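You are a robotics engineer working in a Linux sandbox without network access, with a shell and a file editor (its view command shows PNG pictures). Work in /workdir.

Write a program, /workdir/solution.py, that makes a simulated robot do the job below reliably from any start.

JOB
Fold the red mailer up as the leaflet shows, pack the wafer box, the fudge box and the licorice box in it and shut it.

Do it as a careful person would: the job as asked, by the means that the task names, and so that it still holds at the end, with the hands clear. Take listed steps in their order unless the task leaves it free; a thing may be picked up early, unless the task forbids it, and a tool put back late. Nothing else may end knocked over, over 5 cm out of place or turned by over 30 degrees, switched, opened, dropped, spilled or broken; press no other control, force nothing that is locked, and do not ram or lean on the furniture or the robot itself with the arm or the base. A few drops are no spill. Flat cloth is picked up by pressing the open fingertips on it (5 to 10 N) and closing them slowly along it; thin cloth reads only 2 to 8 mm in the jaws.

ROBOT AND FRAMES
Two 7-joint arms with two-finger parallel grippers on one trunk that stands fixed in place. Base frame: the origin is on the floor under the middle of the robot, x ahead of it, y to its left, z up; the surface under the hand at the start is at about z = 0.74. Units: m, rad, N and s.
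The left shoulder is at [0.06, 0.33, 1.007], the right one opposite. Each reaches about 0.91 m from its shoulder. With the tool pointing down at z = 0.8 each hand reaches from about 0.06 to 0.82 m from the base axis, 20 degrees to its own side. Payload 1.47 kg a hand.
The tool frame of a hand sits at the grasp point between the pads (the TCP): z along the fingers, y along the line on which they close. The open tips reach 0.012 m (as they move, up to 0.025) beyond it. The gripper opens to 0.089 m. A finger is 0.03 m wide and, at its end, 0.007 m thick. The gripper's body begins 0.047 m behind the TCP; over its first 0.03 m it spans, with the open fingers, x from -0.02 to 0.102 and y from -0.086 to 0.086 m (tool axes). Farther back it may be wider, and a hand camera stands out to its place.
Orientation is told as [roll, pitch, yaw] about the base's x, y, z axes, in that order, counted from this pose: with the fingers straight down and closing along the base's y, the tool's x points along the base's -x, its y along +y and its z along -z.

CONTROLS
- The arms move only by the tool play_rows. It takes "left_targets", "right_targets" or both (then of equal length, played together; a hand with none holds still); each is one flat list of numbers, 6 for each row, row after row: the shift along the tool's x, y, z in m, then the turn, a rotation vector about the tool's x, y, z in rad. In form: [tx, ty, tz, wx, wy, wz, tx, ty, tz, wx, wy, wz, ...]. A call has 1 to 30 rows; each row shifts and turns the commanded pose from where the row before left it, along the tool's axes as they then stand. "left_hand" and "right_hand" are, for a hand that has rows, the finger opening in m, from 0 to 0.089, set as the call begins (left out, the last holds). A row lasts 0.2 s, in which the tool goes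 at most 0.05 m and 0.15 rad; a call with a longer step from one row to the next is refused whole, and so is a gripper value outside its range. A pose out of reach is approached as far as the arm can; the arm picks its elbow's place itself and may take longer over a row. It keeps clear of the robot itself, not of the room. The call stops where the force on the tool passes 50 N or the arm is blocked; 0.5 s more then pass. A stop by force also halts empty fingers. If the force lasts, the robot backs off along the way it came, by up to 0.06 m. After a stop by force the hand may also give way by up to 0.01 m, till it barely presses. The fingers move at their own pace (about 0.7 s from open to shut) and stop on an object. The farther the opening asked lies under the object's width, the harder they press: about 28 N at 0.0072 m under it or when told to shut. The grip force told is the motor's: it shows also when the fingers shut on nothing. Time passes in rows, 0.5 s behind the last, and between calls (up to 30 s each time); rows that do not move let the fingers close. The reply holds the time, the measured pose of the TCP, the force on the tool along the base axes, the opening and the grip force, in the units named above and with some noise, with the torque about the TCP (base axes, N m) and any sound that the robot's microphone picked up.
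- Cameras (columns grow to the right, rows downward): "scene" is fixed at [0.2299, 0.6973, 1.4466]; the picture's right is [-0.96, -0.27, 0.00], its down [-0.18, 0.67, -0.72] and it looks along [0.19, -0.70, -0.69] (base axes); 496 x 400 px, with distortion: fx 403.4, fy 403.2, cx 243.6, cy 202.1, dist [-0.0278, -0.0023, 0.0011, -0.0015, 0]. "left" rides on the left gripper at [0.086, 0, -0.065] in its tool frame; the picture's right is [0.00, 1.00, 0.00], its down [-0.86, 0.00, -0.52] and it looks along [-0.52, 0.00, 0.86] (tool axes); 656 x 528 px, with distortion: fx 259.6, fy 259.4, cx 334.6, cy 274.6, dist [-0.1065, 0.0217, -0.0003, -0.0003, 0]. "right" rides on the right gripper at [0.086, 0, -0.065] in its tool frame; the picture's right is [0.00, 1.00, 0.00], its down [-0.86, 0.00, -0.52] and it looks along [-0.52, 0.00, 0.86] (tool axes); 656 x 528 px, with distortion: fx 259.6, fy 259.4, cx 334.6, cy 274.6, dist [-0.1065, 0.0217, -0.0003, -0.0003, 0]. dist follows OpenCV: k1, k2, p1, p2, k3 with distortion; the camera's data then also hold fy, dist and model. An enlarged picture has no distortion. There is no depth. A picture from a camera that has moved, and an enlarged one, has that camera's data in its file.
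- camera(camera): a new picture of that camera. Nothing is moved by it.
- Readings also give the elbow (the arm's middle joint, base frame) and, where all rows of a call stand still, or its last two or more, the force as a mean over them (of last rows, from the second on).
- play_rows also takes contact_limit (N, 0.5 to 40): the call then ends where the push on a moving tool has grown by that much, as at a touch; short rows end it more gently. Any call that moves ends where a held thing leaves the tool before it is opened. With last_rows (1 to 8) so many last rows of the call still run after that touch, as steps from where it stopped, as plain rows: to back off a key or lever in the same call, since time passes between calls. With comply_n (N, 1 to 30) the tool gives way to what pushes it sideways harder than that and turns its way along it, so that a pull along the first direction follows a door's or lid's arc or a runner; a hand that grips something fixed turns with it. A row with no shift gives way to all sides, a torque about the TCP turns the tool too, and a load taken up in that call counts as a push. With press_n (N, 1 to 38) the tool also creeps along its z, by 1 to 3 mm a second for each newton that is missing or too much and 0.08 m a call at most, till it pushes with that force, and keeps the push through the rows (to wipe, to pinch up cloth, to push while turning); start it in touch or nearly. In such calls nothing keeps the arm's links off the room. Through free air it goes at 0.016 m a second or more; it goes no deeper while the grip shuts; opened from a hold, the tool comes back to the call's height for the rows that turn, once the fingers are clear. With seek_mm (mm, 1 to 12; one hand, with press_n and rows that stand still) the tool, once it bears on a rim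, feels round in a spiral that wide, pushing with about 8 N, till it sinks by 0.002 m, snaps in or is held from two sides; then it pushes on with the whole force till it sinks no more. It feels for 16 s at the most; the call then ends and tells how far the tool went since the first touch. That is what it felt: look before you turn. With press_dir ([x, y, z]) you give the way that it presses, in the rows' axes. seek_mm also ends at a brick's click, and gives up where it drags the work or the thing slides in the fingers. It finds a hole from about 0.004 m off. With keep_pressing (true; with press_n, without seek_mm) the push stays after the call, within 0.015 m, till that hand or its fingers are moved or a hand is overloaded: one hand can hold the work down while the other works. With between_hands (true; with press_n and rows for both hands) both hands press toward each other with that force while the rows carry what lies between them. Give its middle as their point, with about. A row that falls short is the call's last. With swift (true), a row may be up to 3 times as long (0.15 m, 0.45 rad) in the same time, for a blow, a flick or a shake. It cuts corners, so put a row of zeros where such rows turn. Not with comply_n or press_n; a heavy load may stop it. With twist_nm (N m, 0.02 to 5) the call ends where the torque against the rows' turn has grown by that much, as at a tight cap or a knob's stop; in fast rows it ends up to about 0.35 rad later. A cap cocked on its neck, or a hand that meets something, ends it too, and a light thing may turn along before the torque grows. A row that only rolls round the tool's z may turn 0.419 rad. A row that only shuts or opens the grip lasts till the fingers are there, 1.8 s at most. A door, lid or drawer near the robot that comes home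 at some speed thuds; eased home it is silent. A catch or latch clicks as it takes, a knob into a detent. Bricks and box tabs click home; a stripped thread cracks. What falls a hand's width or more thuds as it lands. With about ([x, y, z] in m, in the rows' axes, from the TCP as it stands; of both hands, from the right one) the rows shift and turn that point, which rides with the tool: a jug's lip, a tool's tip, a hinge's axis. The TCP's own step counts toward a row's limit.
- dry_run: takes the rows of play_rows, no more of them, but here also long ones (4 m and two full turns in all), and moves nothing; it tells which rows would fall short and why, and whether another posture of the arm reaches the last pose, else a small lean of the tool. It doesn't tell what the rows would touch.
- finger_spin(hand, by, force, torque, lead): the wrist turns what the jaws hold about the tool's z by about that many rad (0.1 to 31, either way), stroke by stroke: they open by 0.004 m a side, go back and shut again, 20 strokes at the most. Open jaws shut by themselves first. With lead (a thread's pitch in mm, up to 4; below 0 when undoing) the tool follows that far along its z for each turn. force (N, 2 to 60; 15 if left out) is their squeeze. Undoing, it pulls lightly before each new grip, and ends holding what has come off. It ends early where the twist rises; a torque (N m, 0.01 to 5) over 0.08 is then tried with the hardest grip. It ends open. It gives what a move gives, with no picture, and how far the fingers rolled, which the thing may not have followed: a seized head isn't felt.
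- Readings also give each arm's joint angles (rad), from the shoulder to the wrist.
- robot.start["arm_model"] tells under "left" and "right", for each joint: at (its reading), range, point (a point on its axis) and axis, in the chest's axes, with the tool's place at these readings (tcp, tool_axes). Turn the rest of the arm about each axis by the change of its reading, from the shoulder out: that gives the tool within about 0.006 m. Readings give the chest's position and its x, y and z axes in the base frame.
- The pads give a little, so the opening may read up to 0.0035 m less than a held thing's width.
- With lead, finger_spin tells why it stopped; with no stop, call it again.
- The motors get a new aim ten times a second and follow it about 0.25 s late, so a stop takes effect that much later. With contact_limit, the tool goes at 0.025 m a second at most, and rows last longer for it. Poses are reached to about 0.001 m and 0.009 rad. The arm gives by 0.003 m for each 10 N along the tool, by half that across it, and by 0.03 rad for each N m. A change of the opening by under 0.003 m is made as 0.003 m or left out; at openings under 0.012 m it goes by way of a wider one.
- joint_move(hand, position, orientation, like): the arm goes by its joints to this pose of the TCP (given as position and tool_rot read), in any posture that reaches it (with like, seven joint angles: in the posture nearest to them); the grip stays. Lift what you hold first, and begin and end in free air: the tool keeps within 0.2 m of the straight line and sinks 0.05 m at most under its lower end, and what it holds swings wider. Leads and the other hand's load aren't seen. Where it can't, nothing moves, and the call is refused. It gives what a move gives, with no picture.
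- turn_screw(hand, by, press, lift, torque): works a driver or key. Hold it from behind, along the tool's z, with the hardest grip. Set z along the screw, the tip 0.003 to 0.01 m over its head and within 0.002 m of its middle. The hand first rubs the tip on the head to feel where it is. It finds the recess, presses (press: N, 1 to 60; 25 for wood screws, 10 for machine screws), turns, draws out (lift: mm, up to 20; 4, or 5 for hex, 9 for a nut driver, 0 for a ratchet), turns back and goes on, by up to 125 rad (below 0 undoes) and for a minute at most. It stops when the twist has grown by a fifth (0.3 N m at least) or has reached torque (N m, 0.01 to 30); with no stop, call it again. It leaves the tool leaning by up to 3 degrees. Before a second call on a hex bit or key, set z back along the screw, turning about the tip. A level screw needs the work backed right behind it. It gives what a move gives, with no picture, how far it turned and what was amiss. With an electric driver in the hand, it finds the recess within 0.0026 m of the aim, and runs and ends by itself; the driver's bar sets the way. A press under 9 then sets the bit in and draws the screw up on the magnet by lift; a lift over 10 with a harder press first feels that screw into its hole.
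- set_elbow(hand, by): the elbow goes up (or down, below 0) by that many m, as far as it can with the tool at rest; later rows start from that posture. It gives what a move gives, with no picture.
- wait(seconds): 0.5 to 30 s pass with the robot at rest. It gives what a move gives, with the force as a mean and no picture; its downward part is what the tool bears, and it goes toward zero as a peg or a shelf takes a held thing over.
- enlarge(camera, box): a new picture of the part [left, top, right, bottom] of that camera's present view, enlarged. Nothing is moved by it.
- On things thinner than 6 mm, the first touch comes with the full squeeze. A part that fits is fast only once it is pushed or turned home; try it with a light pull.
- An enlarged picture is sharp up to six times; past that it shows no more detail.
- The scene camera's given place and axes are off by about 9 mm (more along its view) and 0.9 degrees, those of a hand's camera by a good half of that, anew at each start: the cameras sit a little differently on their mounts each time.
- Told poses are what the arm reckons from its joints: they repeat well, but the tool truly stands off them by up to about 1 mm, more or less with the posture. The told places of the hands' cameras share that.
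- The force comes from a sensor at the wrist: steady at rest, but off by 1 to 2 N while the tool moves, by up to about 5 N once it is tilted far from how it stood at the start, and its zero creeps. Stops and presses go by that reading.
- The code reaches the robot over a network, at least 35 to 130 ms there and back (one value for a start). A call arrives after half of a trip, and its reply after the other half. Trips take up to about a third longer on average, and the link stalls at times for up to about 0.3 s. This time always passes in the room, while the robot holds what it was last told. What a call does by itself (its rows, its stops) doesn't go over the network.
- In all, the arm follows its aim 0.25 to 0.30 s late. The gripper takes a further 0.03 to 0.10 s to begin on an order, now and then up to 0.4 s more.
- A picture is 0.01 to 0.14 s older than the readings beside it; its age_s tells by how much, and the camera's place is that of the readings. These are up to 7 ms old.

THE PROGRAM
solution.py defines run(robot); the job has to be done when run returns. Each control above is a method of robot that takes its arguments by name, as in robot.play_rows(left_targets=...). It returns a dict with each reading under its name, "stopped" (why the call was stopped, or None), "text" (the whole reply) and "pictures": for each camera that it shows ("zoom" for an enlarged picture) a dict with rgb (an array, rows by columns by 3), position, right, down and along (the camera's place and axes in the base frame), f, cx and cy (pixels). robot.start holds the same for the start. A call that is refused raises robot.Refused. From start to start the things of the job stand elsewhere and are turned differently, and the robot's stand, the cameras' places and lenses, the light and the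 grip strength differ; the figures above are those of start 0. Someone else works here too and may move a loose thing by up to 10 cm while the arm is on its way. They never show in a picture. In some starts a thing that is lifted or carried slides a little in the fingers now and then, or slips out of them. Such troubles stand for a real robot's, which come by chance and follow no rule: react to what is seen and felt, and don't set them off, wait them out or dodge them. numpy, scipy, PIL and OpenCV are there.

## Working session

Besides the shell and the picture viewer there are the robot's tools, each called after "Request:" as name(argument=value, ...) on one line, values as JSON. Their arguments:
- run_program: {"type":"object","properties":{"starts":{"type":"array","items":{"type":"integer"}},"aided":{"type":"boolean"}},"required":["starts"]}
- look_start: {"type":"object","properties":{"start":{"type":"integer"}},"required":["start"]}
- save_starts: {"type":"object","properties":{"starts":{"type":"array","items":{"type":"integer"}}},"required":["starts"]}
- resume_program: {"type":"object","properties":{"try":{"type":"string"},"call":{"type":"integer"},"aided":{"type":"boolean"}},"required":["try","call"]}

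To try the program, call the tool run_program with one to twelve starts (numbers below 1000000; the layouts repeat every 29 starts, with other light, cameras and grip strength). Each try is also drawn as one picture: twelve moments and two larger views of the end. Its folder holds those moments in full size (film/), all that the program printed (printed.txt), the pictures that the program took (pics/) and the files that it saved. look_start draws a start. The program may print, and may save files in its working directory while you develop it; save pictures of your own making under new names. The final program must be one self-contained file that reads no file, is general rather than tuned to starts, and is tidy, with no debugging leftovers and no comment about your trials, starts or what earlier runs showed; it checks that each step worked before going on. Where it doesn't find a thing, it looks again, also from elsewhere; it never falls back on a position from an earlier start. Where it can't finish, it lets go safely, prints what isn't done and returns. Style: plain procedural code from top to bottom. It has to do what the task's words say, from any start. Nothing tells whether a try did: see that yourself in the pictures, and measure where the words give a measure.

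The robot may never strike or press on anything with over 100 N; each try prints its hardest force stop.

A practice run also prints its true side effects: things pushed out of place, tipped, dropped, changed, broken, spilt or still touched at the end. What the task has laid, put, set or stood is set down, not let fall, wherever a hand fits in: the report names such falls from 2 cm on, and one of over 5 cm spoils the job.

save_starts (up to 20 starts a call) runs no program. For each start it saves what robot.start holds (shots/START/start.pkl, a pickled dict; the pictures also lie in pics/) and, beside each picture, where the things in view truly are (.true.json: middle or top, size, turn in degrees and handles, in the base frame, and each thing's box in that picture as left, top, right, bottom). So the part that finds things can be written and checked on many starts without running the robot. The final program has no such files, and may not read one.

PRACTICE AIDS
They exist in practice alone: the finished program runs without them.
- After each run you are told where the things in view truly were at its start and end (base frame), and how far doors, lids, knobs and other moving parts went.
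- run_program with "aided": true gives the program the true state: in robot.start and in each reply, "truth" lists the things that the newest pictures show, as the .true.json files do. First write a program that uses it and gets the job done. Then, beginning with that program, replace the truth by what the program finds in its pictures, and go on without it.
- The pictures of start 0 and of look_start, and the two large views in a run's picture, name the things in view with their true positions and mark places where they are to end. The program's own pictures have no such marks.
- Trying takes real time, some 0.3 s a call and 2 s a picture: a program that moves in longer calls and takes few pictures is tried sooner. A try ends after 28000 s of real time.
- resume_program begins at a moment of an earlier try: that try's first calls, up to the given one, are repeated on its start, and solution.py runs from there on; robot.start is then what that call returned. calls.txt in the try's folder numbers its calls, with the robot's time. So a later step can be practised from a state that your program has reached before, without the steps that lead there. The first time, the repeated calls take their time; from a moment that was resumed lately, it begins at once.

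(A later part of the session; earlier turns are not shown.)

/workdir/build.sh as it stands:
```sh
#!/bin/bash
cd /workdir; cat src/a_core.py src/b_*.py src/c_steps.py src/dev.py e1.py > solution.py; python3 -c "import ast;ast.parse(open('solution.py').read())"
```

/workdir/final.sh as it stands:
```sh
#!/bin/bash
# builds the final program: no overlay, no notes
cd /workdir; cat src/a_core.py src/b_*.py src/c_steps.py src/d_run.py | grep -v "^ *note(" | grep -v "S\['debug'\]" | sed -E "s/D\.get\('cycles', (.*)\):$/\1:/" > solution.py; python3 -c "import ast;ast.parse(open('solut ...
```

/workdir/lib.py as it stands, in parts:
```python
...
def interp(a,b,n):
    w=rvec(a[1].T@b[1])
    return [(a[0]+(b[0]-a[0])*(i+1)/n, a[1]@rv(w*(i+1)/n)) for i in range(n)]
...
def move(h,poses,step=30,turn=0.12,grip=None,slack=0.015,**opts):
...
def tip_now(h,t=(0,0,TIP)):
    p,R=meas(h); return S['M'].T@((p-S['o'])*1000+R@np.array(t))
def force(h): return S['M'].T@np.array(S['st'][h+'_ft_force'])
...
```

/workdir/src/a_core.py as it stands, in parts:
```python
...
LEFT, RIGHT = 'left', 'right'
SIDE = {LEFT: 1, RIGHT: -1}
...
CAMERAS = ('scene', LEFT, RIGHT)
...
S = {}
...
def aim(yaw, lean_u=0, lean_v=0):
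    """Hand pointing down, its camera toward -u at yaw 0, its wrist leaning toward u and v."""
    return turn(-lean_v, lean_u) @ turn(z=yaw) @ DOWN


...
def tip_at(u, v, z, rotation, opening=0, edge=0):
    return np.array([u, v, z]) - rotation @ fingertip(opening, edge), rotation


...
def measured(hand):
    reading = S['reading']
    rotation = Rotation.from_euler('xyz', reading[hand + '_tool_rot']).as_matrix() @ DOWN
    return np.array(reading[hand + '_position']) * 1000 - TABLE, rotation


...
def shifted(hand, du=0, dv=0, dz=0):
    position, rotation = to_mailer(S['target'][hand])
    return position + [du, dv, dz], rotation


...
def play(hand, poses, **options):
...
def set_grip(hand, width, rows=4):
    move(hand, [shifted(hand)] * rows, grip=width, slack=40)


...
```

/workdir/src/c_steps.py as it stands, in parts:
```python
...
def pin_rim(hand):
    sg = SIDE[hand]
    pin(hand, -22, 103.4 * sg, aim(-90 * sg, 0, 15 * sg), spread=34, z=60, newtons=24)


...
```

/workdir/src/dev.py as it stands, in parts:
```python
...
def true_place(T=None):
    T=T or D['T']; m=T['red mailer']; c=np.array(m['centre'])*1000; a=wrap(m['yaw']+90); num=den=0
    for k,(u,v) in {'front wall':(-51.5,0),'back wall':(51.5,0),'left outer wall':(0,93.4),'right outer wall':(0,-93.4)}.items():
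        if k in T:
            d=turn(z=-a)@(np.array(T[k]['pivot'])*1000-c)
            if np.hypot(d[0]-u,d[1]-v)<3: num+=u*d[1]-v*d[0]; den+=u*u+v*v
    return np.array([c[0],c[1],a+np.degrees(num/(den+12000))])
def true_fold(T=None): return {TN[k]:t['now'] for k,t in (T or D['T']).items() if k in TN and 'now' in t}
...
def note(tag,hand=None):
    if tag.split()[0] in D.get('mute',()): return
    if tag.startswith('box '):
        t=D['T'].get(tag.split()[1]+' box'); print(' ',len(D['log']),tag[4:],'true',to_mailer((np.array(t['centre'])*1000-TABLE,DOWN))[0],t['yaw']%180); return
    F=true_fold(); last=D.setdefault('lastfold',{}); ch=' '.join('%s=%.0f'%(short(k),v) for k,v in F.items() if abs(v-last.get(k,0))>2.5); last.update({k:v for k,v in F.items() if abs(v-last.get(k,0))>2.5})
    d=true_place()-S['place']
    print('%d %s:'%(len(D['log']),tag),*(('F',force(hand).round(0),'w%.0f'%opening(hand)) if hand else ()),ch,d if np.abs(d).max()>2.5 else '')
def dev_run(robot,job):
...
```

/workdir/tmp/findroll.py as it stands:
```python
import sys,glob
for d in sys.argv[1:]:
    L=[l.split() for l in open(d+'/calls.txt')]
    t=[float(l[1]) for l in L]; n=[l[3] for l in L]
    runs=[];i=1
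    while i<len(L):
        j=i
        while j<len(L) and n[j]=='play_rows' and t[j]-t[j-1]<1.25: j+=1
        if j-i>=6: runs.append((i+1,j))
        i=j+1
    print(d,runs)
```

```bash
cd /workdir && cp -r src tmp/src_v4 && grep -n "def roll_side" -A44 src/c_steps.py; for d in 106_start1382; do sed -n 400,480p runs/$d/calls.txt | awk 'NR>1{printf "%s:%.1f:%s  ", $1,$2-t,substr($4,1,4)} {t=$2} END {print ""}'; done; python tmp/findroll.py runs/*_start556 runs/*_start162
```

```text
214:def roll_side(hand):
215-    """Take the raised side between the fingers, fold its inner wall down and press the tab home."""
216-    sg = SIDE[hand]
217-
218-    def at(width, v, z, tilt=0):
219-        rotation = aim(180, -np.interp(z, [35, 56], [38, 42]), sg * tilt)
220-        return tip_at(np.interp(z, [35, 56], [17, 5]), sg * (v + width / 2), z, rotation, width)
221-    stages = [(54, [(190, 150), (185, 90), (100, 104), (66, 104), (52, 92), (48, 76), (48, 56)]),
222-              (44, [(52, 42)]), (30, [(66, 34)]), (18, [(78, 31)] * 2)]
223-    if S['fold'][f'{hand} inner'] > 55:
224-        v = 55 + 63 * cos(S['fold'][f'{hand} outer'])
225-        stages[0] = 54, [(v, 130, 25), (v, 68, 25), (65, 70, 25), (48, 56)]
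226-    if S['fold'][f'{OTHER[hand]} outer'] > 75:
227-        pin_rim(OTHER[hand])
228-    else:
229-        pin_floor(OTHER[hand])
230-    approach(hand, [at(width, *point) for width, way in stages for point in way], grip=stages[0][0])
231-    for width, way in stages:
232-        move(hand, [at(width, *point) for point in way], step=10, grip=width)
233-    clicked = S['clicks'] = 0
234-    for width, most in D.get('cycles', ((9, 30), (6, 38), (10, 38), (7, 40))):
235-        v = 85.5
236-        move(hand, [at(width, v, 30)] * 4, grip=width, slack=45)
237-        for z in range(24, -20, -2):
238-            move(hand, [at(width, v, z)], slack=45)
239-            v += np.clip(0.3 * (sg * force(hand)[1] - 2), 0, 1)
240-            clicked += S['clicks'] > 0
241-            if clicked > 7 or force(hand)[2] > (33 if clicked > 2 else 39 if clicked else most):
242-                break
243-        note('rolled z%d %s' % (z, clicked), hand)
244-        if clicked:
245-            break
246-    S['target'][hand] = measured(hand)
247-    set_grip(hand, 24)
248-    move(hand, [shifted(hand, du=-48, dz=92), shifted(hand, du=-48, dv=70 * sg, dz=110)], step=20, slack=40)
249-    if not clicked:
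250-        S['fold'].update({f'{hand} top': 36, f'{hand} inner': 74})
251-        raise RuntimeError(f'the {hand} tab did not click home')
252-    S['fold'].update({f'{hand} {name}': 90 for name in ('outer', 'top', 'inner', 'front ear', 'back ear')})
253-
254-
255-def pin_rim(hand):
256-    sg = SIDE[hand]
257-    pin(hand, -22, 103.4 * sg, aim(-90 * sg, 0, 15 * sg), spread=34, z=60, newtons=24)
258-
401:0.8:play  402:2.4:join  403:0.0:came  404:0.1:came  405:2.4:play  406:6.0:play  407:1.0:play  408:1.5:play  409:1.2:play  410:2.0:play  411:0.8:play  412:2.1:play  413:0.8:play  414:0.7:play  415:0.9:play  416:0.7:play  417:0.8:play  418:0.8:play  419:0.8:play  420:0.9:play  421:0.7:play  422:0.9:play  423:0.8:play  424:0.8:play  425:2.5:play  426:2.6:play  427:2.0:play  428:2.2:join  429:1.8:play  430:2.6:play  431:4.8:join  432:2.0:play  433:0.1:came  434:0.0:came  435:0.1:came  436:1.7:play  437:3.3:join  438:0.1:came  439:0.0:came  440:0.1:came  441:2.6:play  442:1.0:play  443:1.9:play  444:2.2:play  445:0.8:play  446:2.4:join  447:0.1:came  448:0.1:came  449:2.3:play  450:6.0:play  451:1.1:play  452:1.0:play  453:1.0:play  454:1.9:play  455:0.8:play  456:0.8:play  457:0.8:play  458:0.9:play  459:1.7:play  460:0.8:play  461:0.8:play  462:0.8:play  463:0.8:play  464:0.8:play  465:0.8:play  466:2.4:play  467:2.8:play  468:1.9:play  469:2.4:join  470:1.8:play  471:2.1:play  472:1.2:play  473:2.8:play  474:2.4:join  475:1.8:play  476:0.1:came  477:0.1:came  478:0.0:came  479:1.8:play  480:4.9:join  
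runs/102_start556 [(425, 432), (730, 735)]
runs/103_start556 [(417, 429), (739, 744)]
runs/107_start556 [(451, 463), (500, 508)]
runs/096_start162 [(435, 446), (448, 464), (495, 501), (743, 748)]
runs/097_start162 [(432, 438)]
runs/098_start162 []
runs/100_start162 [(449, 455), (492, 499), (740, 745)]
```

```bash
cd /workdir && python - <<'EOF'
s=open('src/c_steps.py').read()
a=s.index("    clicked = S['clicks'] = 0\n"); b=s.index("def pin_rim(hand):")
s=s[:a]+'''    clicked = press_tab(hand, at)
    folds = dict.fromkeys(('outer', 'top', 'inner', 'front ear', 'back ear'), 90) if clicked else {'top': 36, 'inner': 74}
    S['fold'].update({f'{hand} {name}': angle for name, angle in folds.items()})
    S['target'][hand] = measured(hand)
    set_grip(hand, 24)
    move(hand, [shifted(hand, du=-48, dz=92), shifted(hand, du=-48, dv=70 * sg, dz=110)], step=20, slack=40)
    if not clicked:
        raise RuntimeError(f'the {hand} tab did not click home')


'''+s[b:]
s=s.replace("def roll_side(hand):",'''def press_tab(hand, at):
    """Pinch the rolled wall and go down on it till its tab clicks, then press its top square. False without a click."""
    S['clicks'] = 0
    for width, most in ((9, 30), (6, 38), (10, 38), (7, 40)):
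        v = 85.5
        move(hand, [at(width, v, 30)] * 4, grip=width, slack=45)
        for z in range(24, -20, -2):
            move(hand, [at(width, v, z)], slack=45)
            note('tab z%d %s' % (z, S['clicks']), hand)
            v += np.clip(0.3 * (SIDE[hand] * force(hand)[1] - 2), 0, 1)
            if force(hand)[2] > (22 if S['clicks'] else most):
                break
        if S['clicks']:
            for _ in range(3):
                play(hand, [S['target'][hand]] * 5, press_n=36, press_dir=[float(-x) for x in S['target'][hand][1][2]])
                note('square', hand)
            return True
    return False


def roll_side(hand):''')
open('src/c_steps.py','w').write(s)
EOF
cat > e1.py <<'EOF'
def job():
    for c in CAMERAS: S['robot'].camera(camera=c)
    S['place']=true_place(); S['fold'].update(true_fold())
    hand=LEFT if 'right_still pressing with' in S['reading'] else RIGHT; sg=SIDE[hand]
    def at(width, v, z, tilt=0):
        rotation = aim(180, -np.interp(z, [35, 56], [38, 42]), sg * tilt)
        return tip_at(np.interp(z, [35, 56], [17, 5]), sg * (v + width / 2), z, rotation, width)
    note(hand,hand); print(tip_now(hand))
    print(press_tab(hand,at))
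    S['target'][hand] = measured(hand)
    set_grip(hand, 24); note('open',hand); print(tip_now(hand))
    move(hand, [shifted(hand, du=-48, dz=92), shifted(hand, du=-48, dv=70 * sg, dz=110)], step=20, slack=40); note('out',hand); print(true_fold()[hand+' top'])
def run(robot):
    dev_run(robot,job)
EOF
./build.sh
```

```text
(no output)
```

Request:
resume_program(try="106_start1382", call=453, aided=true)

```text
start 1382: the program ran to its end; ended at 840 s after 18 calls; force stops 0; side effects: treat box right roll is still touched; picture: runs/114_start1382/film.png
truly, at the start (base frame, m): red mailer middle [0.354, 0.152, 0.741], turned -110.0 degrees; wafer box middle [0.569, -0.174, 0.758], turned -101.0 degrees; red mailer inside top [0.357, 0.151, 0.743], turned -110.0 degrees; fudge box middle [0.485, -0.165, 0.759], turned -96.0 degrees; licorice box middle [0.4, -0.155, 0.758], turned -91.0 degrees; red mailer back wall middle [0.432, 0.123, 0.741], turned to -0.0 degrees (shut 90.0, open 0.0); red mailer left back ear middle [0.469, 0.23, 0.741], turned to 0.0 degrees (shut 90.0, open 0.0); treat board middle [0.485, -0.165, 0.744], turned -96.0 degrees; red mailer left outer wall middle [0.397, 0.269, 0.741], turned to -0.0 degrees (shut 90.0, open 0.0); red mailer lid middle [0.508, 0.095, 0.741], turned to -0.0 degrees (shut 90.0, open 0.0); red mailer left lid wing middle [0.544, 0.194, 0.741], turned to 0.0 degrees (shut 90.0, open 0.0); red mailer left wall top middle [0.409, 0.302, 0.741], turned to -0.0 degrees (shut 90.0, open 0.0); red mailer front wall middle [0.276, 0.181, 0.741], turned to 0.0 degrees (shut 90.0, open 0.0); red mailer right back ear middle [0.391, 0.018, 0.741], turned to 0.0 degrees (shut 90.0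, open 0.0); red mailer left front ear middle [0.316, 0.286, 0.741], turned to -0.0 degrees (shut 90.0, open 0.0); red mailer left inner wall middle [0.42, 0.334, 0.741], turned to -0.0 degrees (shut 90.0, open 0.0)
truly, at the end (base frame, m): red mailer middle [0.511, 0.191, 0.741], turned -94.0 degrees; wafer box middle [0.569, -0.174, 0.758], turned -101.0 degrees; red mailer inside top [0.515, 0.19, 0.743], turned -94.0 degrees; licorice box middle [0.4, -0.155, 0.758], turned -91.0 degrees; red mailer right wall top middle [0.505, 0.102, 0.805], turned to 82.7 degrees (shut 90.0, open 0.0); red mailer right front ear middle [0.476, 0.103, 0.772], turned to 90.2 degrees (shut 90.0, open 0.0); red mailer right outer wall middle [0.505, 0.098, 0.773], turned to 90.4 degrees (shut 90.0, open 0.0); red mailer right inner wall middle [0.505, 0.105, 0.775], turned to 96.6 degrees (shut 90.0, open 0.0); red mailer right back ear middle [0.534, 0.099, 0.772], turned to 90.5 degrees (shut 90.0, open 0.0); red mailer right lid wing middle [0.558, 0.082, 0.854], turned to -1.0 degrees (shut 90.0, open 0.0); red mailer left wall top middle [0.518, 0.281, 0.804], turned to 93.1 degrees (shut 90.0, open 0.0); red mailer left lid wing middle [0.572, 0.292, 0.854], turned to -1.1 degrees (shut 90.0, open 0.0); red mailer front wall middle [0.46, 0.194, 0.773], turned to 89.4 degrees (shut 90.0, open 0.0); red mailer left front ear middle [0.488, 0.283, 0.772], turned to 89.4 degrees (shut 90.0, open 0.0); red mailer left outer wall middle [0.518, 0.284, 0.773], turned to 89.6 degrees (shut 90.0, open 0.0); red mailer left inner wall middle [0.517, 0.277, 0.773], turned to 86.3 degrees (shut 90.0, open 0.0)
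truly, parts that move: red mailer back wall turns from 90 (shut) to 0 (open) degrees: -0 at the start, -0 to 146.1 on the way, 89.3 at the end; red mailer left back ear turns from 90 (shut) to 0 (open) degrees: 0 at the start, -9.8 to 172 on the way, 90.1 at the end; red mailer left outer wall turns from 90 (shut) to 0 (open) degrees: -0 at the start, -0 to 91.7 on the way, 89.6 at the end; red mailer lid turns from 90 (shut) to 0 (open) degrees: -0 at the start, -0.9 to 11.6 on the way, -0.7 at the end; red mailer left lid wing turns from 90 (shut) to 0 (open) degrees: 0 at the start, -3 to 12 on the way, -1.1 at the end; red mailer left wall top turns from 90 (shut) to 0 (open) degrees: -0 at the start, -0.2 to 94.6 on the way, 93.1 at the end; red mailer front wall turns from 90 (shut) to 0 (open) degrees: 0 at the start, 0 to 147.3 on the way, 89.4 at the end; red mailer right back ear turns from 90 (shut) to 0 (open) degrees: 0 at the start, -23.2 to 169.4 on the way, 90.5 at the end
3 left: F [ 4. -6.  2.] w20 li=132 lt=32 lo=90 lbe=90 rt=83 lfe=90 rfe=90 ro=90 ri=97 rbe=90 back=88 
[16.8 85.1 33.5]
6 tab z24 0: F [ 0. -0.  2.] w10 li=120 lt=59 
7 tab z22 0: F [-1.  0.  5.] w10  
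8 tab z20 0: F [-2.  1.  9.] w10  
9 tab z18 0: F [-3.  1. 13.] w9 li=115 lt=65 
10 tab z16 0: F [-3.  1. 16.] w10 li=104 lt=76 
  [11] heard: click
11 tab z14 1: F [-4.  2. 18.] w10 li=99 lt=81 
12 tab z12 1: F [-5.  2. 22.] w10 li=94 lt=86 
13 tab z10 1: F [-6.  3. 27.] w10 li=90 lt=90 
14 square: F [-7.  3. 35.] w10 li=86 lt=94 
15 square: F [-7.  4. 35.] w10  
16 square: F [-7.  4. 35.] w10  
True
17 open: F [-0. -0.  3.] w24  
[15.8 90.7 19.7]
18 out: F [ 2. -1.  0.] w24 front=89 
93.1
```

Request:
resume_program(try="106_start1352", call=482, aided=true)

```text
start 1352: the program ran to its end; ended at 854 s after 18 calls; force stops 0; side effects: treat box right side is still touched; treat box right roll is still touched; picture: runs/115_start1352/film.png
truly, at the start (base frame, m): red mailer middle [0.448, 0.173, 0.741], turned -52.0 degrees; wafer box middle [0.396, -0.206, 0.758], turned 106.0 degrees; red mailer inside top [0.451, 0.175, 0.743], turned -52.0 degrees; fudge box middle [0.475, -0.177, 0.759], turned 111.0 degrees; licorice box middle [0.555, -0.147, 0.758], turned 116.0 degrees; treat board middle [0.475, -0.177, 0.744], turned 111.0 degrees; red mailer left outer wall middle [0.371, 0.272, 0.741], turned to -0.0 degrees (shut 90.0, open 0.0); red mailer front wall middle [0.383, 0.122, 0.741], turned to 0.0 degrees (shut 90.0, open 0.0); red mailer left front ear middle [0.315, 0.212, 0.741], turned to -0.0 degrees (shut 90.0, open 0.0); red mailer back wall middle [0.514, 0.224, 0.741], turned to -0.0 degrees (shut 90.0, open 0.0); red mailer left back ear middle [0.443, 0.312, 0.741], turned to 0.0 degrees (shut 90.0, open 0.0); red mailer left wall top middle [0.35, 0.299, 0.741], turned to -0.0 degrees (shut 90.0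, open 0.0); red mailer left inner wall middle [0.329, 0.326, 0.741], turned to 0.0 degrees (shut 90.0, open 0.0); red mailer right inner wall middle [0.567, 0.02, 0.741], turned to -0.0 degrees (shut 90.0, open 0.0); red mailer right outer wall middle [0.525, 0.074, 0.741], turned to -0.0 degrees (shut 90.0, open 0.0); red mailer lid middle [0.578, 0.274, 0.741], turned to -0.0 degrees (shut 90.0, open 0.0)
truly, at the end (base frame, m): red mailer middle [0.484, 0.186, 0.741], turned -97.0 degrees; wafer box middle [0.396, -0.206, 0.758], turned 106.0 degrees; red mailer inside top [0.488, 0.186, 0.743], turned -97.0 degrees; red mailer right wall top middle [0.474, 0.098, 0.804], turned to 93.7 degrees (shut 90.0, open 0.0); red mailer right front ear middle [0.445, 0.101, 0.772], turned to 90.4 degrees (shut 90.0, open 0.0); red mailer right outer wall middle [0.473, 0.094, 0.773], turned to 90.4 degrees (shut 90.0, open 0.0); red mailer right inner wall middle [0.474, 0.101, 0.773], turned to 85.6 degrees (shut 90.0, open 0.0); red mailer right back ear middle [0.503, 0.094, 0.772], turned to 90.4 degrees (shut 90.0, open 0.0); red mailer right lid wing middle [0.526, 0.076, 0.854], turned to -1.2 degrees (shut 90.0, open 0.0); red mailer left wall top middle [0.495, 0.276, 0.804], turned to 93.1 degrees (shut 90.0, open 0.0); red mailer left lid wing middle [0.55, 0.285, 0.854], turned to -1.2 degrees (shut 90.0, open 0.0); red mailer left front ear middle [0.466, 0.279, 0.772], turned to 89.4 degrees (shut 90.0, open 0.0); red mailer front wall middle [0.433, 0.193, 0.773], turned to 89.3 degrees (shut 90.0, open 0.0); red mailer left outer wall middle [0.495, 0.279, 0.773], turned to 89.6 degrees (shut 90.0, open 0.0); red mailer left inner wall middle [0.494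, 0.272, 0.773], turned to 86.2 degrees (shut 90.0, open 0.0); red mailer lid middle [0.538, 0.18, 0.854], turned to -0.7 degrees (shut 90.0, open 0.0)
truly, parts that move: red mailer left outer wall turns from 90 (shut) to 0 (open) degrees: -0 at the start, -0 to 90.6 on the way, 89.6 at the end; red mailer front wall turns from 90 (shut) to 0 (open) degrees: 0 at the start, 0 to 147.6 on the way, 89.3 at the end; red mailer left front ear turns from 90 (shut) to 0 (open) degrees: -0 at the start, -30.5 to 167.6 on the way, 89.4 at the end; red mailer back wall turns from 90 (shut) to 0 (open) degrees: -0 at the start, -0 to 144.9 on the way, 89.2 at the end; red mailer left back ear turns from 90 (shut) to 0 (open) degrees: 0 at the start, -8 to 172 on the way, 90.2 at the end; red mailer left wall top turns from 90 (shut) to 0 (open) degrees: -0 at the start, -0.1 to 94.7 on the way, 93.1 at the end; red mailer left inner wall turns from 90 (shut) to 0 (open) degrees: 0 at the start, 0 to 140.4 on the way, 86.2 at the end; red mailer right inner wall turns from 90 (shut) to 0 (open) degrees: -0 at the start, -0.4 to 137.3 on the way, 85.6 at the end
3 left: F [ 1. -2.  3.] w20 li=132 lt=31 lo=90 lbe=90 lfe=90 rt=94 rfe=90 ro=90 ri=86 rbe=90 back=89 front=89 
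[16.4 84.7 33.2]
5 tab z24 0: F [ 1. -2.  4.] w10 li=121 lt=58 
6 tab z22 0: F [-0. -1.  8.] w10  
7 tab z20 0: F [-1. -1. 13.] w10  
9 tab z18 0: F [-4.  2. 11.] w10 li=103 lt=77 
  [10] heard: click
10 tab z16 1: F [-3.  2. 16.] w10 li=100 lt=80 
12 tab z14 1: F [-4.  2. 19.] w10 li=93 lt=87 
13 tab z12 1: F [-5.  3. 24.] w10 li=90 lt=90 
14 square: F [-8.  4. 35.] w10 li=86 lt=95 
15 square: F [-8.  4. 36.] w10  
16 square: F [-8.  4. 35.] w10  
True
17 open: F [2. 1. 2.] w24  
[16.5 90.3 20. ]
18 out: F [ 1.  0. -1.] w24  
93.1
```

```bash
cd /workdir && grep -n "def press_tab" -A52 src/c_steps.py && cp e1.py tmp/e1_tab.py && cat > e1.py <<'EOF'
def job():
    print([l for l in S['reading']['text'].split('\n') if 'force' in l or 'heard' in l or 'stop' in l])
    for c in CAMERAS: S['robot'].camera(camera=c)
    S['place']=true_place(); S['fold'].update(true_fold())
    hand=LEFT if 'right_still pressing with' in S['reading'] else RIGHT; sg=SIDE[hand]
    note(hand,hand); print(tip_now(hand))
    for _ in range(3):
        play(hand, [S['target'][hand]] * 5, press_n=36, press_dir=[float(-x) for x in S['target'][hand][1][2]])
        note('square', hand)
    S['target'][hand] = measured(hand)
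    set_grip(hand, 24); note('open',hand); print(tip_now(hand))
    move(hand, [shifted(hand, du=-48, dz=92), shifted(hand, du=-48, dv=70 * sg, dz=110)], step=20, slack=40); note('out',hand); print(true_fold()[hand+' top'])
def run(robot):
    dev_run(robot,job)
EOF
./build.sh
```

```text
214:def press_tab(hand, at):
215-    """Pinch the rolled wall and go down on it till its tab clicks, then press its top square. False without a click."""
216-    S['clicks'] = 0
217-    for width, most in ((9, 30), (6, 38), (10, 38), (7, 40)):
218-        v = 85.5
219-        move(hand, [at(width, v, 30)] * 4, grip=width, slack=45)
220-        for z in range(24, -20, -2):
221-            move(hand, [at(width, v, z)], slack=45)
222-            note('tab z%d %s' % (z, S['clicks']), hand)
223-            v += np.clip(0.3 * (SIDE[hand] * force(hand)[1] - 2), 0, 1)
224-            if force(hand)[2] > (22 if S['clicks'] else most):
225-                break
226-        if S['clicks']:
227-            for _ in range(3):
228-                play(hand, [S['target'][hand]] * 5, press_n=36, press_dir=[float(-x) for x in S['target'][hand][1][2]])
229-                note('square', hand)
230-            return True
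231-    return False
232-
233-
234-def roll_side(hand):
235-    """Take the raised side between the fingers, fold its inner wall down and press the tab home."""
236-    sg = SIDE[hand]
237-
238-    def at(width, v, z, tilt=0):
239-        rotation = aim(180, -np.interp(z, [35, 56], [38, 42]), sg * tilt)
240-        return tip_at(np.interp(z, [35, 56], [17, 5]), sg * (v + width / 2), z, rotation, width)
241-    stages = [(54, [(190, 150), (185, 90), (100, 104), (66, 104), (52, 92), (48, 76), (48, 56)]),
242-              (44, [(52, 42)]), (30, [(66, 34)]), (18, [(78, 31)] * 2)]
243-    if S['fold'][f'{hand} inner'] > 55:
244-        v = 55 + 63 * cos(S['fold'][f'{hand} outer'])
245-        stages[0] = 54, [(v, 130, 25), (v, 68, 25), (65, 70, 25), (48, 56)]
246-    if S['fold'][f'{OTHER[hand]} outer'] > 75:
247-        pin_rim(OTHER[hand])
248-    else:
249-        pin_floor(OTHER[hand])
250-    approach(hand, [at(width, *point) for width, way in stages for point in way], grip=stages[0][0])
251-    for width, way in stages:
252-        move(hand, [at(width, *point) for point in way], step=10, grip=width)
253-    clicked = press_tab(hand, at)
254-    folds = dict.fromkeys(('outer', 'top', 'inner', 'front ear', 'back ear'), 90) if clicked else {'top': 36, 'inner': 74}
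255-    S['fold'].update({f'{hand} {name}': angle for name, angle in folds.items()})
256-    S['target'][hand] = measured(hand)
257-    set_grip(hand, 24)
258-    move(hand, [shifted(hand, du=-48, dz=92), shifted(hand, du=-48, dv=70 * sg, dz=110)], step=20, slack=40)
259-    if not clicked:
260-        raise RuntimeError(f'the {hand} tab did not click home')
261-
262-
263-def pin_rim(hand):
264-    sg = SIDE[hand]
265-    pin(hand, -22, 103.4 * sg, aim(-90 * sg, 0, 15 * sg), spread=34, z=60, newtons=24)
266-
```

Request:
resume_program(try="106_start1382", call=424, aided=true)

```text
start 1382: the program ran to its end; ended at 782 s after 8 calls; force stops 0; side effects: treat box is still touched; picture: runs/116_start1382/film.png
truly, at the start (base frame, m): red mailer middle [0.354, 0.152, 0.741], turned -110.0 degrees; wafer box middle [0.569, -0.174, 0.758], turned -101.0 degrees; red mailer inside top [0.357, 0.151, 0.743], turned -110.0 degrees; fudge box middle [0.485, -0.165, 0.759], turned -96.0 degrees; licorice box middle [0.4, -0.155, 0.758], turned -91.0 degrees; red mailer back wall middle [0.432, 0.123, 0.741], turned to -0.0 degrees (shut 90.0, open 0.0); red mailer left back ear middle [0.469, 0.23, 0.741], turned to 0.0 degrees (shut 90.0, open 0.0); treat board middle [0.485, -0.165, 0.744], turned -96.0 degrees; red mailer left outer wall middle [0.397, 0.269, 0.741], turned to -0.0 degrees (shut 90.0, open 0.0); red mailer lid middle [0.508, 0.095, 0.741], turned to -0.0 degrees (shut 90.0, open 0.0); red mailer left lid wing middle [0.544, 0.194, 0.741], turned to 0.0 degrees (shut 90.0, open 0.0); red mailer left wall top middle [0.409, 0.302, 0.741], turned to -0.0 degrees (shut 90.0, open 0.0); red mailer front wall middle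 [0.276, 0.181, 0.741], turned to 0.0 degrees (shut 90.0, open 0.0); red mailer right back ear middle [0.391, 0.018, 0.741], turned to 0.0 degrees (shut 90.0, open 0.0); red mailer left front ear middle [0.316, 0.286, 0.741], turned to -0.0 degrees (shut 90.0, open 0.0); red mailer left inner wall middle [0.42, 0.334, 0.741], turned to -0.0 degrees (shut 90.0, open 0.0)
truly, at the end (base frame, m): red mailer middle [0.511, 0.189, 0.741], turned -94.0 degrees; wafer box middle [0.569, -0.174, 0.758], turned -101.0 degrees; red mailer inside top [0.515, 0.189, 0.743], turned -94.0 degrees; fudge box middle [0.485, -0.165, 0.759], turned -96.0 degrees; licorice box middle [0.4, -0.155, 0.758], turned -91.0 degrees; red mailer left front ear middle [0.488, 0.278, 0.772], turned to 98.8 degrees (shut 90.0, open 0.0); red mailer left back ear middle [0.548, 0.273, 0.772], turned to 99.0 degrees (shut 90.0, open 0.0); red mailer left outer wall middle [0.52, 0.303, 0.765], turned to 48.6 degrees (shut 90.0, open 0.0); red mailer front wall middle [0.459, 0.193, 0.773], turned to 88.5 degrees (shut 90.0, open 0.0); red mailer back wall middle [0.563, 0.185, 0.773], turned to 88.5 degrees (shut 90.0, open 0.0); red mailer left wall top middle [0.522, 0.326, 0.792], turned to 7.7 degrees (shut 90.0, open 0.0); red mailer right wall top middle [0.504, 0.099, 0.805], turned to 89.2 degrees (shut 90.0, open 0.0); red mailer left inner wall middle [0.522, 0.332, 0.825], turned to 24.5 degrees (shut 90.0, open 0.0); red mailer lid middle [0.566, 0.185, 0.854], turned to -0.7 degrees (shut 90.0, open 0.0); red mailer right lid wing middle [0.558, 0.08, 0.854], turned to -1.0 degrees (shut 90.0, open 0.0); red mailer left lid wing middle [0.575, 0.289, 0.854], turned to -1.1 degrees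 (shut 90.0, open 0.0)
truly, parts that move: red mailer back wall turns from 90 (shut) to 0 (open) degrees: -0 at the start, -0 to 146.1 on the way, 88.5 at the end; red mailer left back ear turns from 90 (shut) to 0 (open) degrees: 0 at the start, -9.8 to 172 on the way, 99 at the end; red mailer left outer wall turns from 90 (shut) to 0 (open) degrees: -0 at the start, -0 to 91.7 on the way, 48.6 at the end; red mailer lid turns from 90 (shut) to 0 (open) degrees: -0 at the start, -0.9 to 11.6 on the way, -0.7 at the end; red mailer left lid wing turns from 90 (shut) to 0 (open) degrees: 0 at the start, -3 to 12 on the way, -1.1 at the end; red mailer left wall top turns from 90 (shut) to 0 (open) degrees: -0 at the start, -0.2 to 19.5 on the way, 7.7 at the end; red mailer front wall turns from 90 (shut) to 0 (open) degrees: 0 at the start, 0 to 147.3 on the way, 88.5 at the end; red mailer right back ear turns from 90 (shut) to 0 (open) degrees: 0 at the start, -23.2 to 169.4 on the way, 89.4 at the end
['left_ft_force: [-1.4, 1.4, 25.1]', 'left_gripper_force: 21.9', 'right_ft_force: [-8.4, -3.9, 33.5]', 'right_gripper_force: 12.9']
3 right: F [-8. -4. 33.] w10 ri=93 ro=90 rt=87 rbe=89 rfe=89 lfe=99 lbe=99 lo=49 front=88 back=88 lt=8 li=24 
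[ 14.7 -89.8  20.9]
4 square: F [-8. -5. 36.] w10 ri=90 rt=91 
5 square: F [-8. -5. 36.] w10  
6 square: F [-8. -5. 36.] w10  
7 open: F [ 0. -0.  0.] w24  
[ 15.  -90.1  20.5]
8 out: F [ 1. -0. -0.] w24  
89.2
```

```bash
cd /workdir && sed -i 's/\* 5, press_n=36, press_dir/* 5, press_n=38, press_dir/' src/c_steps.py && ./final.sh && cp solution.py tmp/final_v5.py && diff tmp/final_v4.py solution.py; python -m pyflakes solution.py 2>&1 | head -5
```

```text
1313 solution.py
998a999,1016
> def press_tab(hand, at):
>     """Pinch the rolled wall and go down on it till its tab clicks, then press its top square. False without a click."""
>     S['clicks'] = 0
>     for width, most in ((9, 30), (6, 38), (10, 38), (7, 40)):
>         v = 85.5
>         move(hand, [at(width, v, 30)] * 4, grip=width, slack=45)
>         for z in range(24, -20, -2):
>             move(hand, [at(width, v, z)], slack=45)
>             v += np.clip(0.3 * (SIDE[hand] * force(hand)[1] - 2), 0, 1)
>             if force(hand)[2] > (22 if S['clicks'] else most):
>                 break
>         if S['clicks']:
>             for _ in range(3):
>                 play(hand, [S['target'][hand]] * 5, press_n=38, press_dir=[float(-x) for x in S['target'][hand][1][2]])
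>             return True
>     return False
> 
> 
1018,1029c1036,1038
<     clicked = S['clicks'] = 0
<     for width, most in ((9, 30), (6, 38), (10, 38), (7, 40)):
<         v = 85.5
<         move(hand, [at(width, v, 30)] * 4, grip=width, slack=45)
<         for z in range(24, -20, -2):
<             move(hand, [at(width, v, z)], slack=45)
<             v += np.clip(0.3 * (sg * force(hand)[1] - 2), 0, 1)
<             clicked += S['clicks'] > 0
<             if clicked > 7 or force(hand)[2] > (33 if clicked > 2 else 39 if clicked else most):
<                 break
<         if clicked:
<             break
---
>     clicked = press_tab(hand, at)
>     folds = dict.fromkeys(('outer', 'top', 'inner', 'front ear', 'back ear'), 90) if clicked else {'top': 36, 'inner': 74}
>     S['fold'].update({f'{hand} {name}': angle for name, angle in folds.items()})
1034d1042
<         S['fold'].update({f'{hand} top': 36, f'{hand} inner': 74})
1036d1043
<     S['fold'].update({f'{hand} {name}': 90 for name in ('outer', 'top', 'inner', 'front ear', 'back ear')})
python3.13: No module named pyflakes
```

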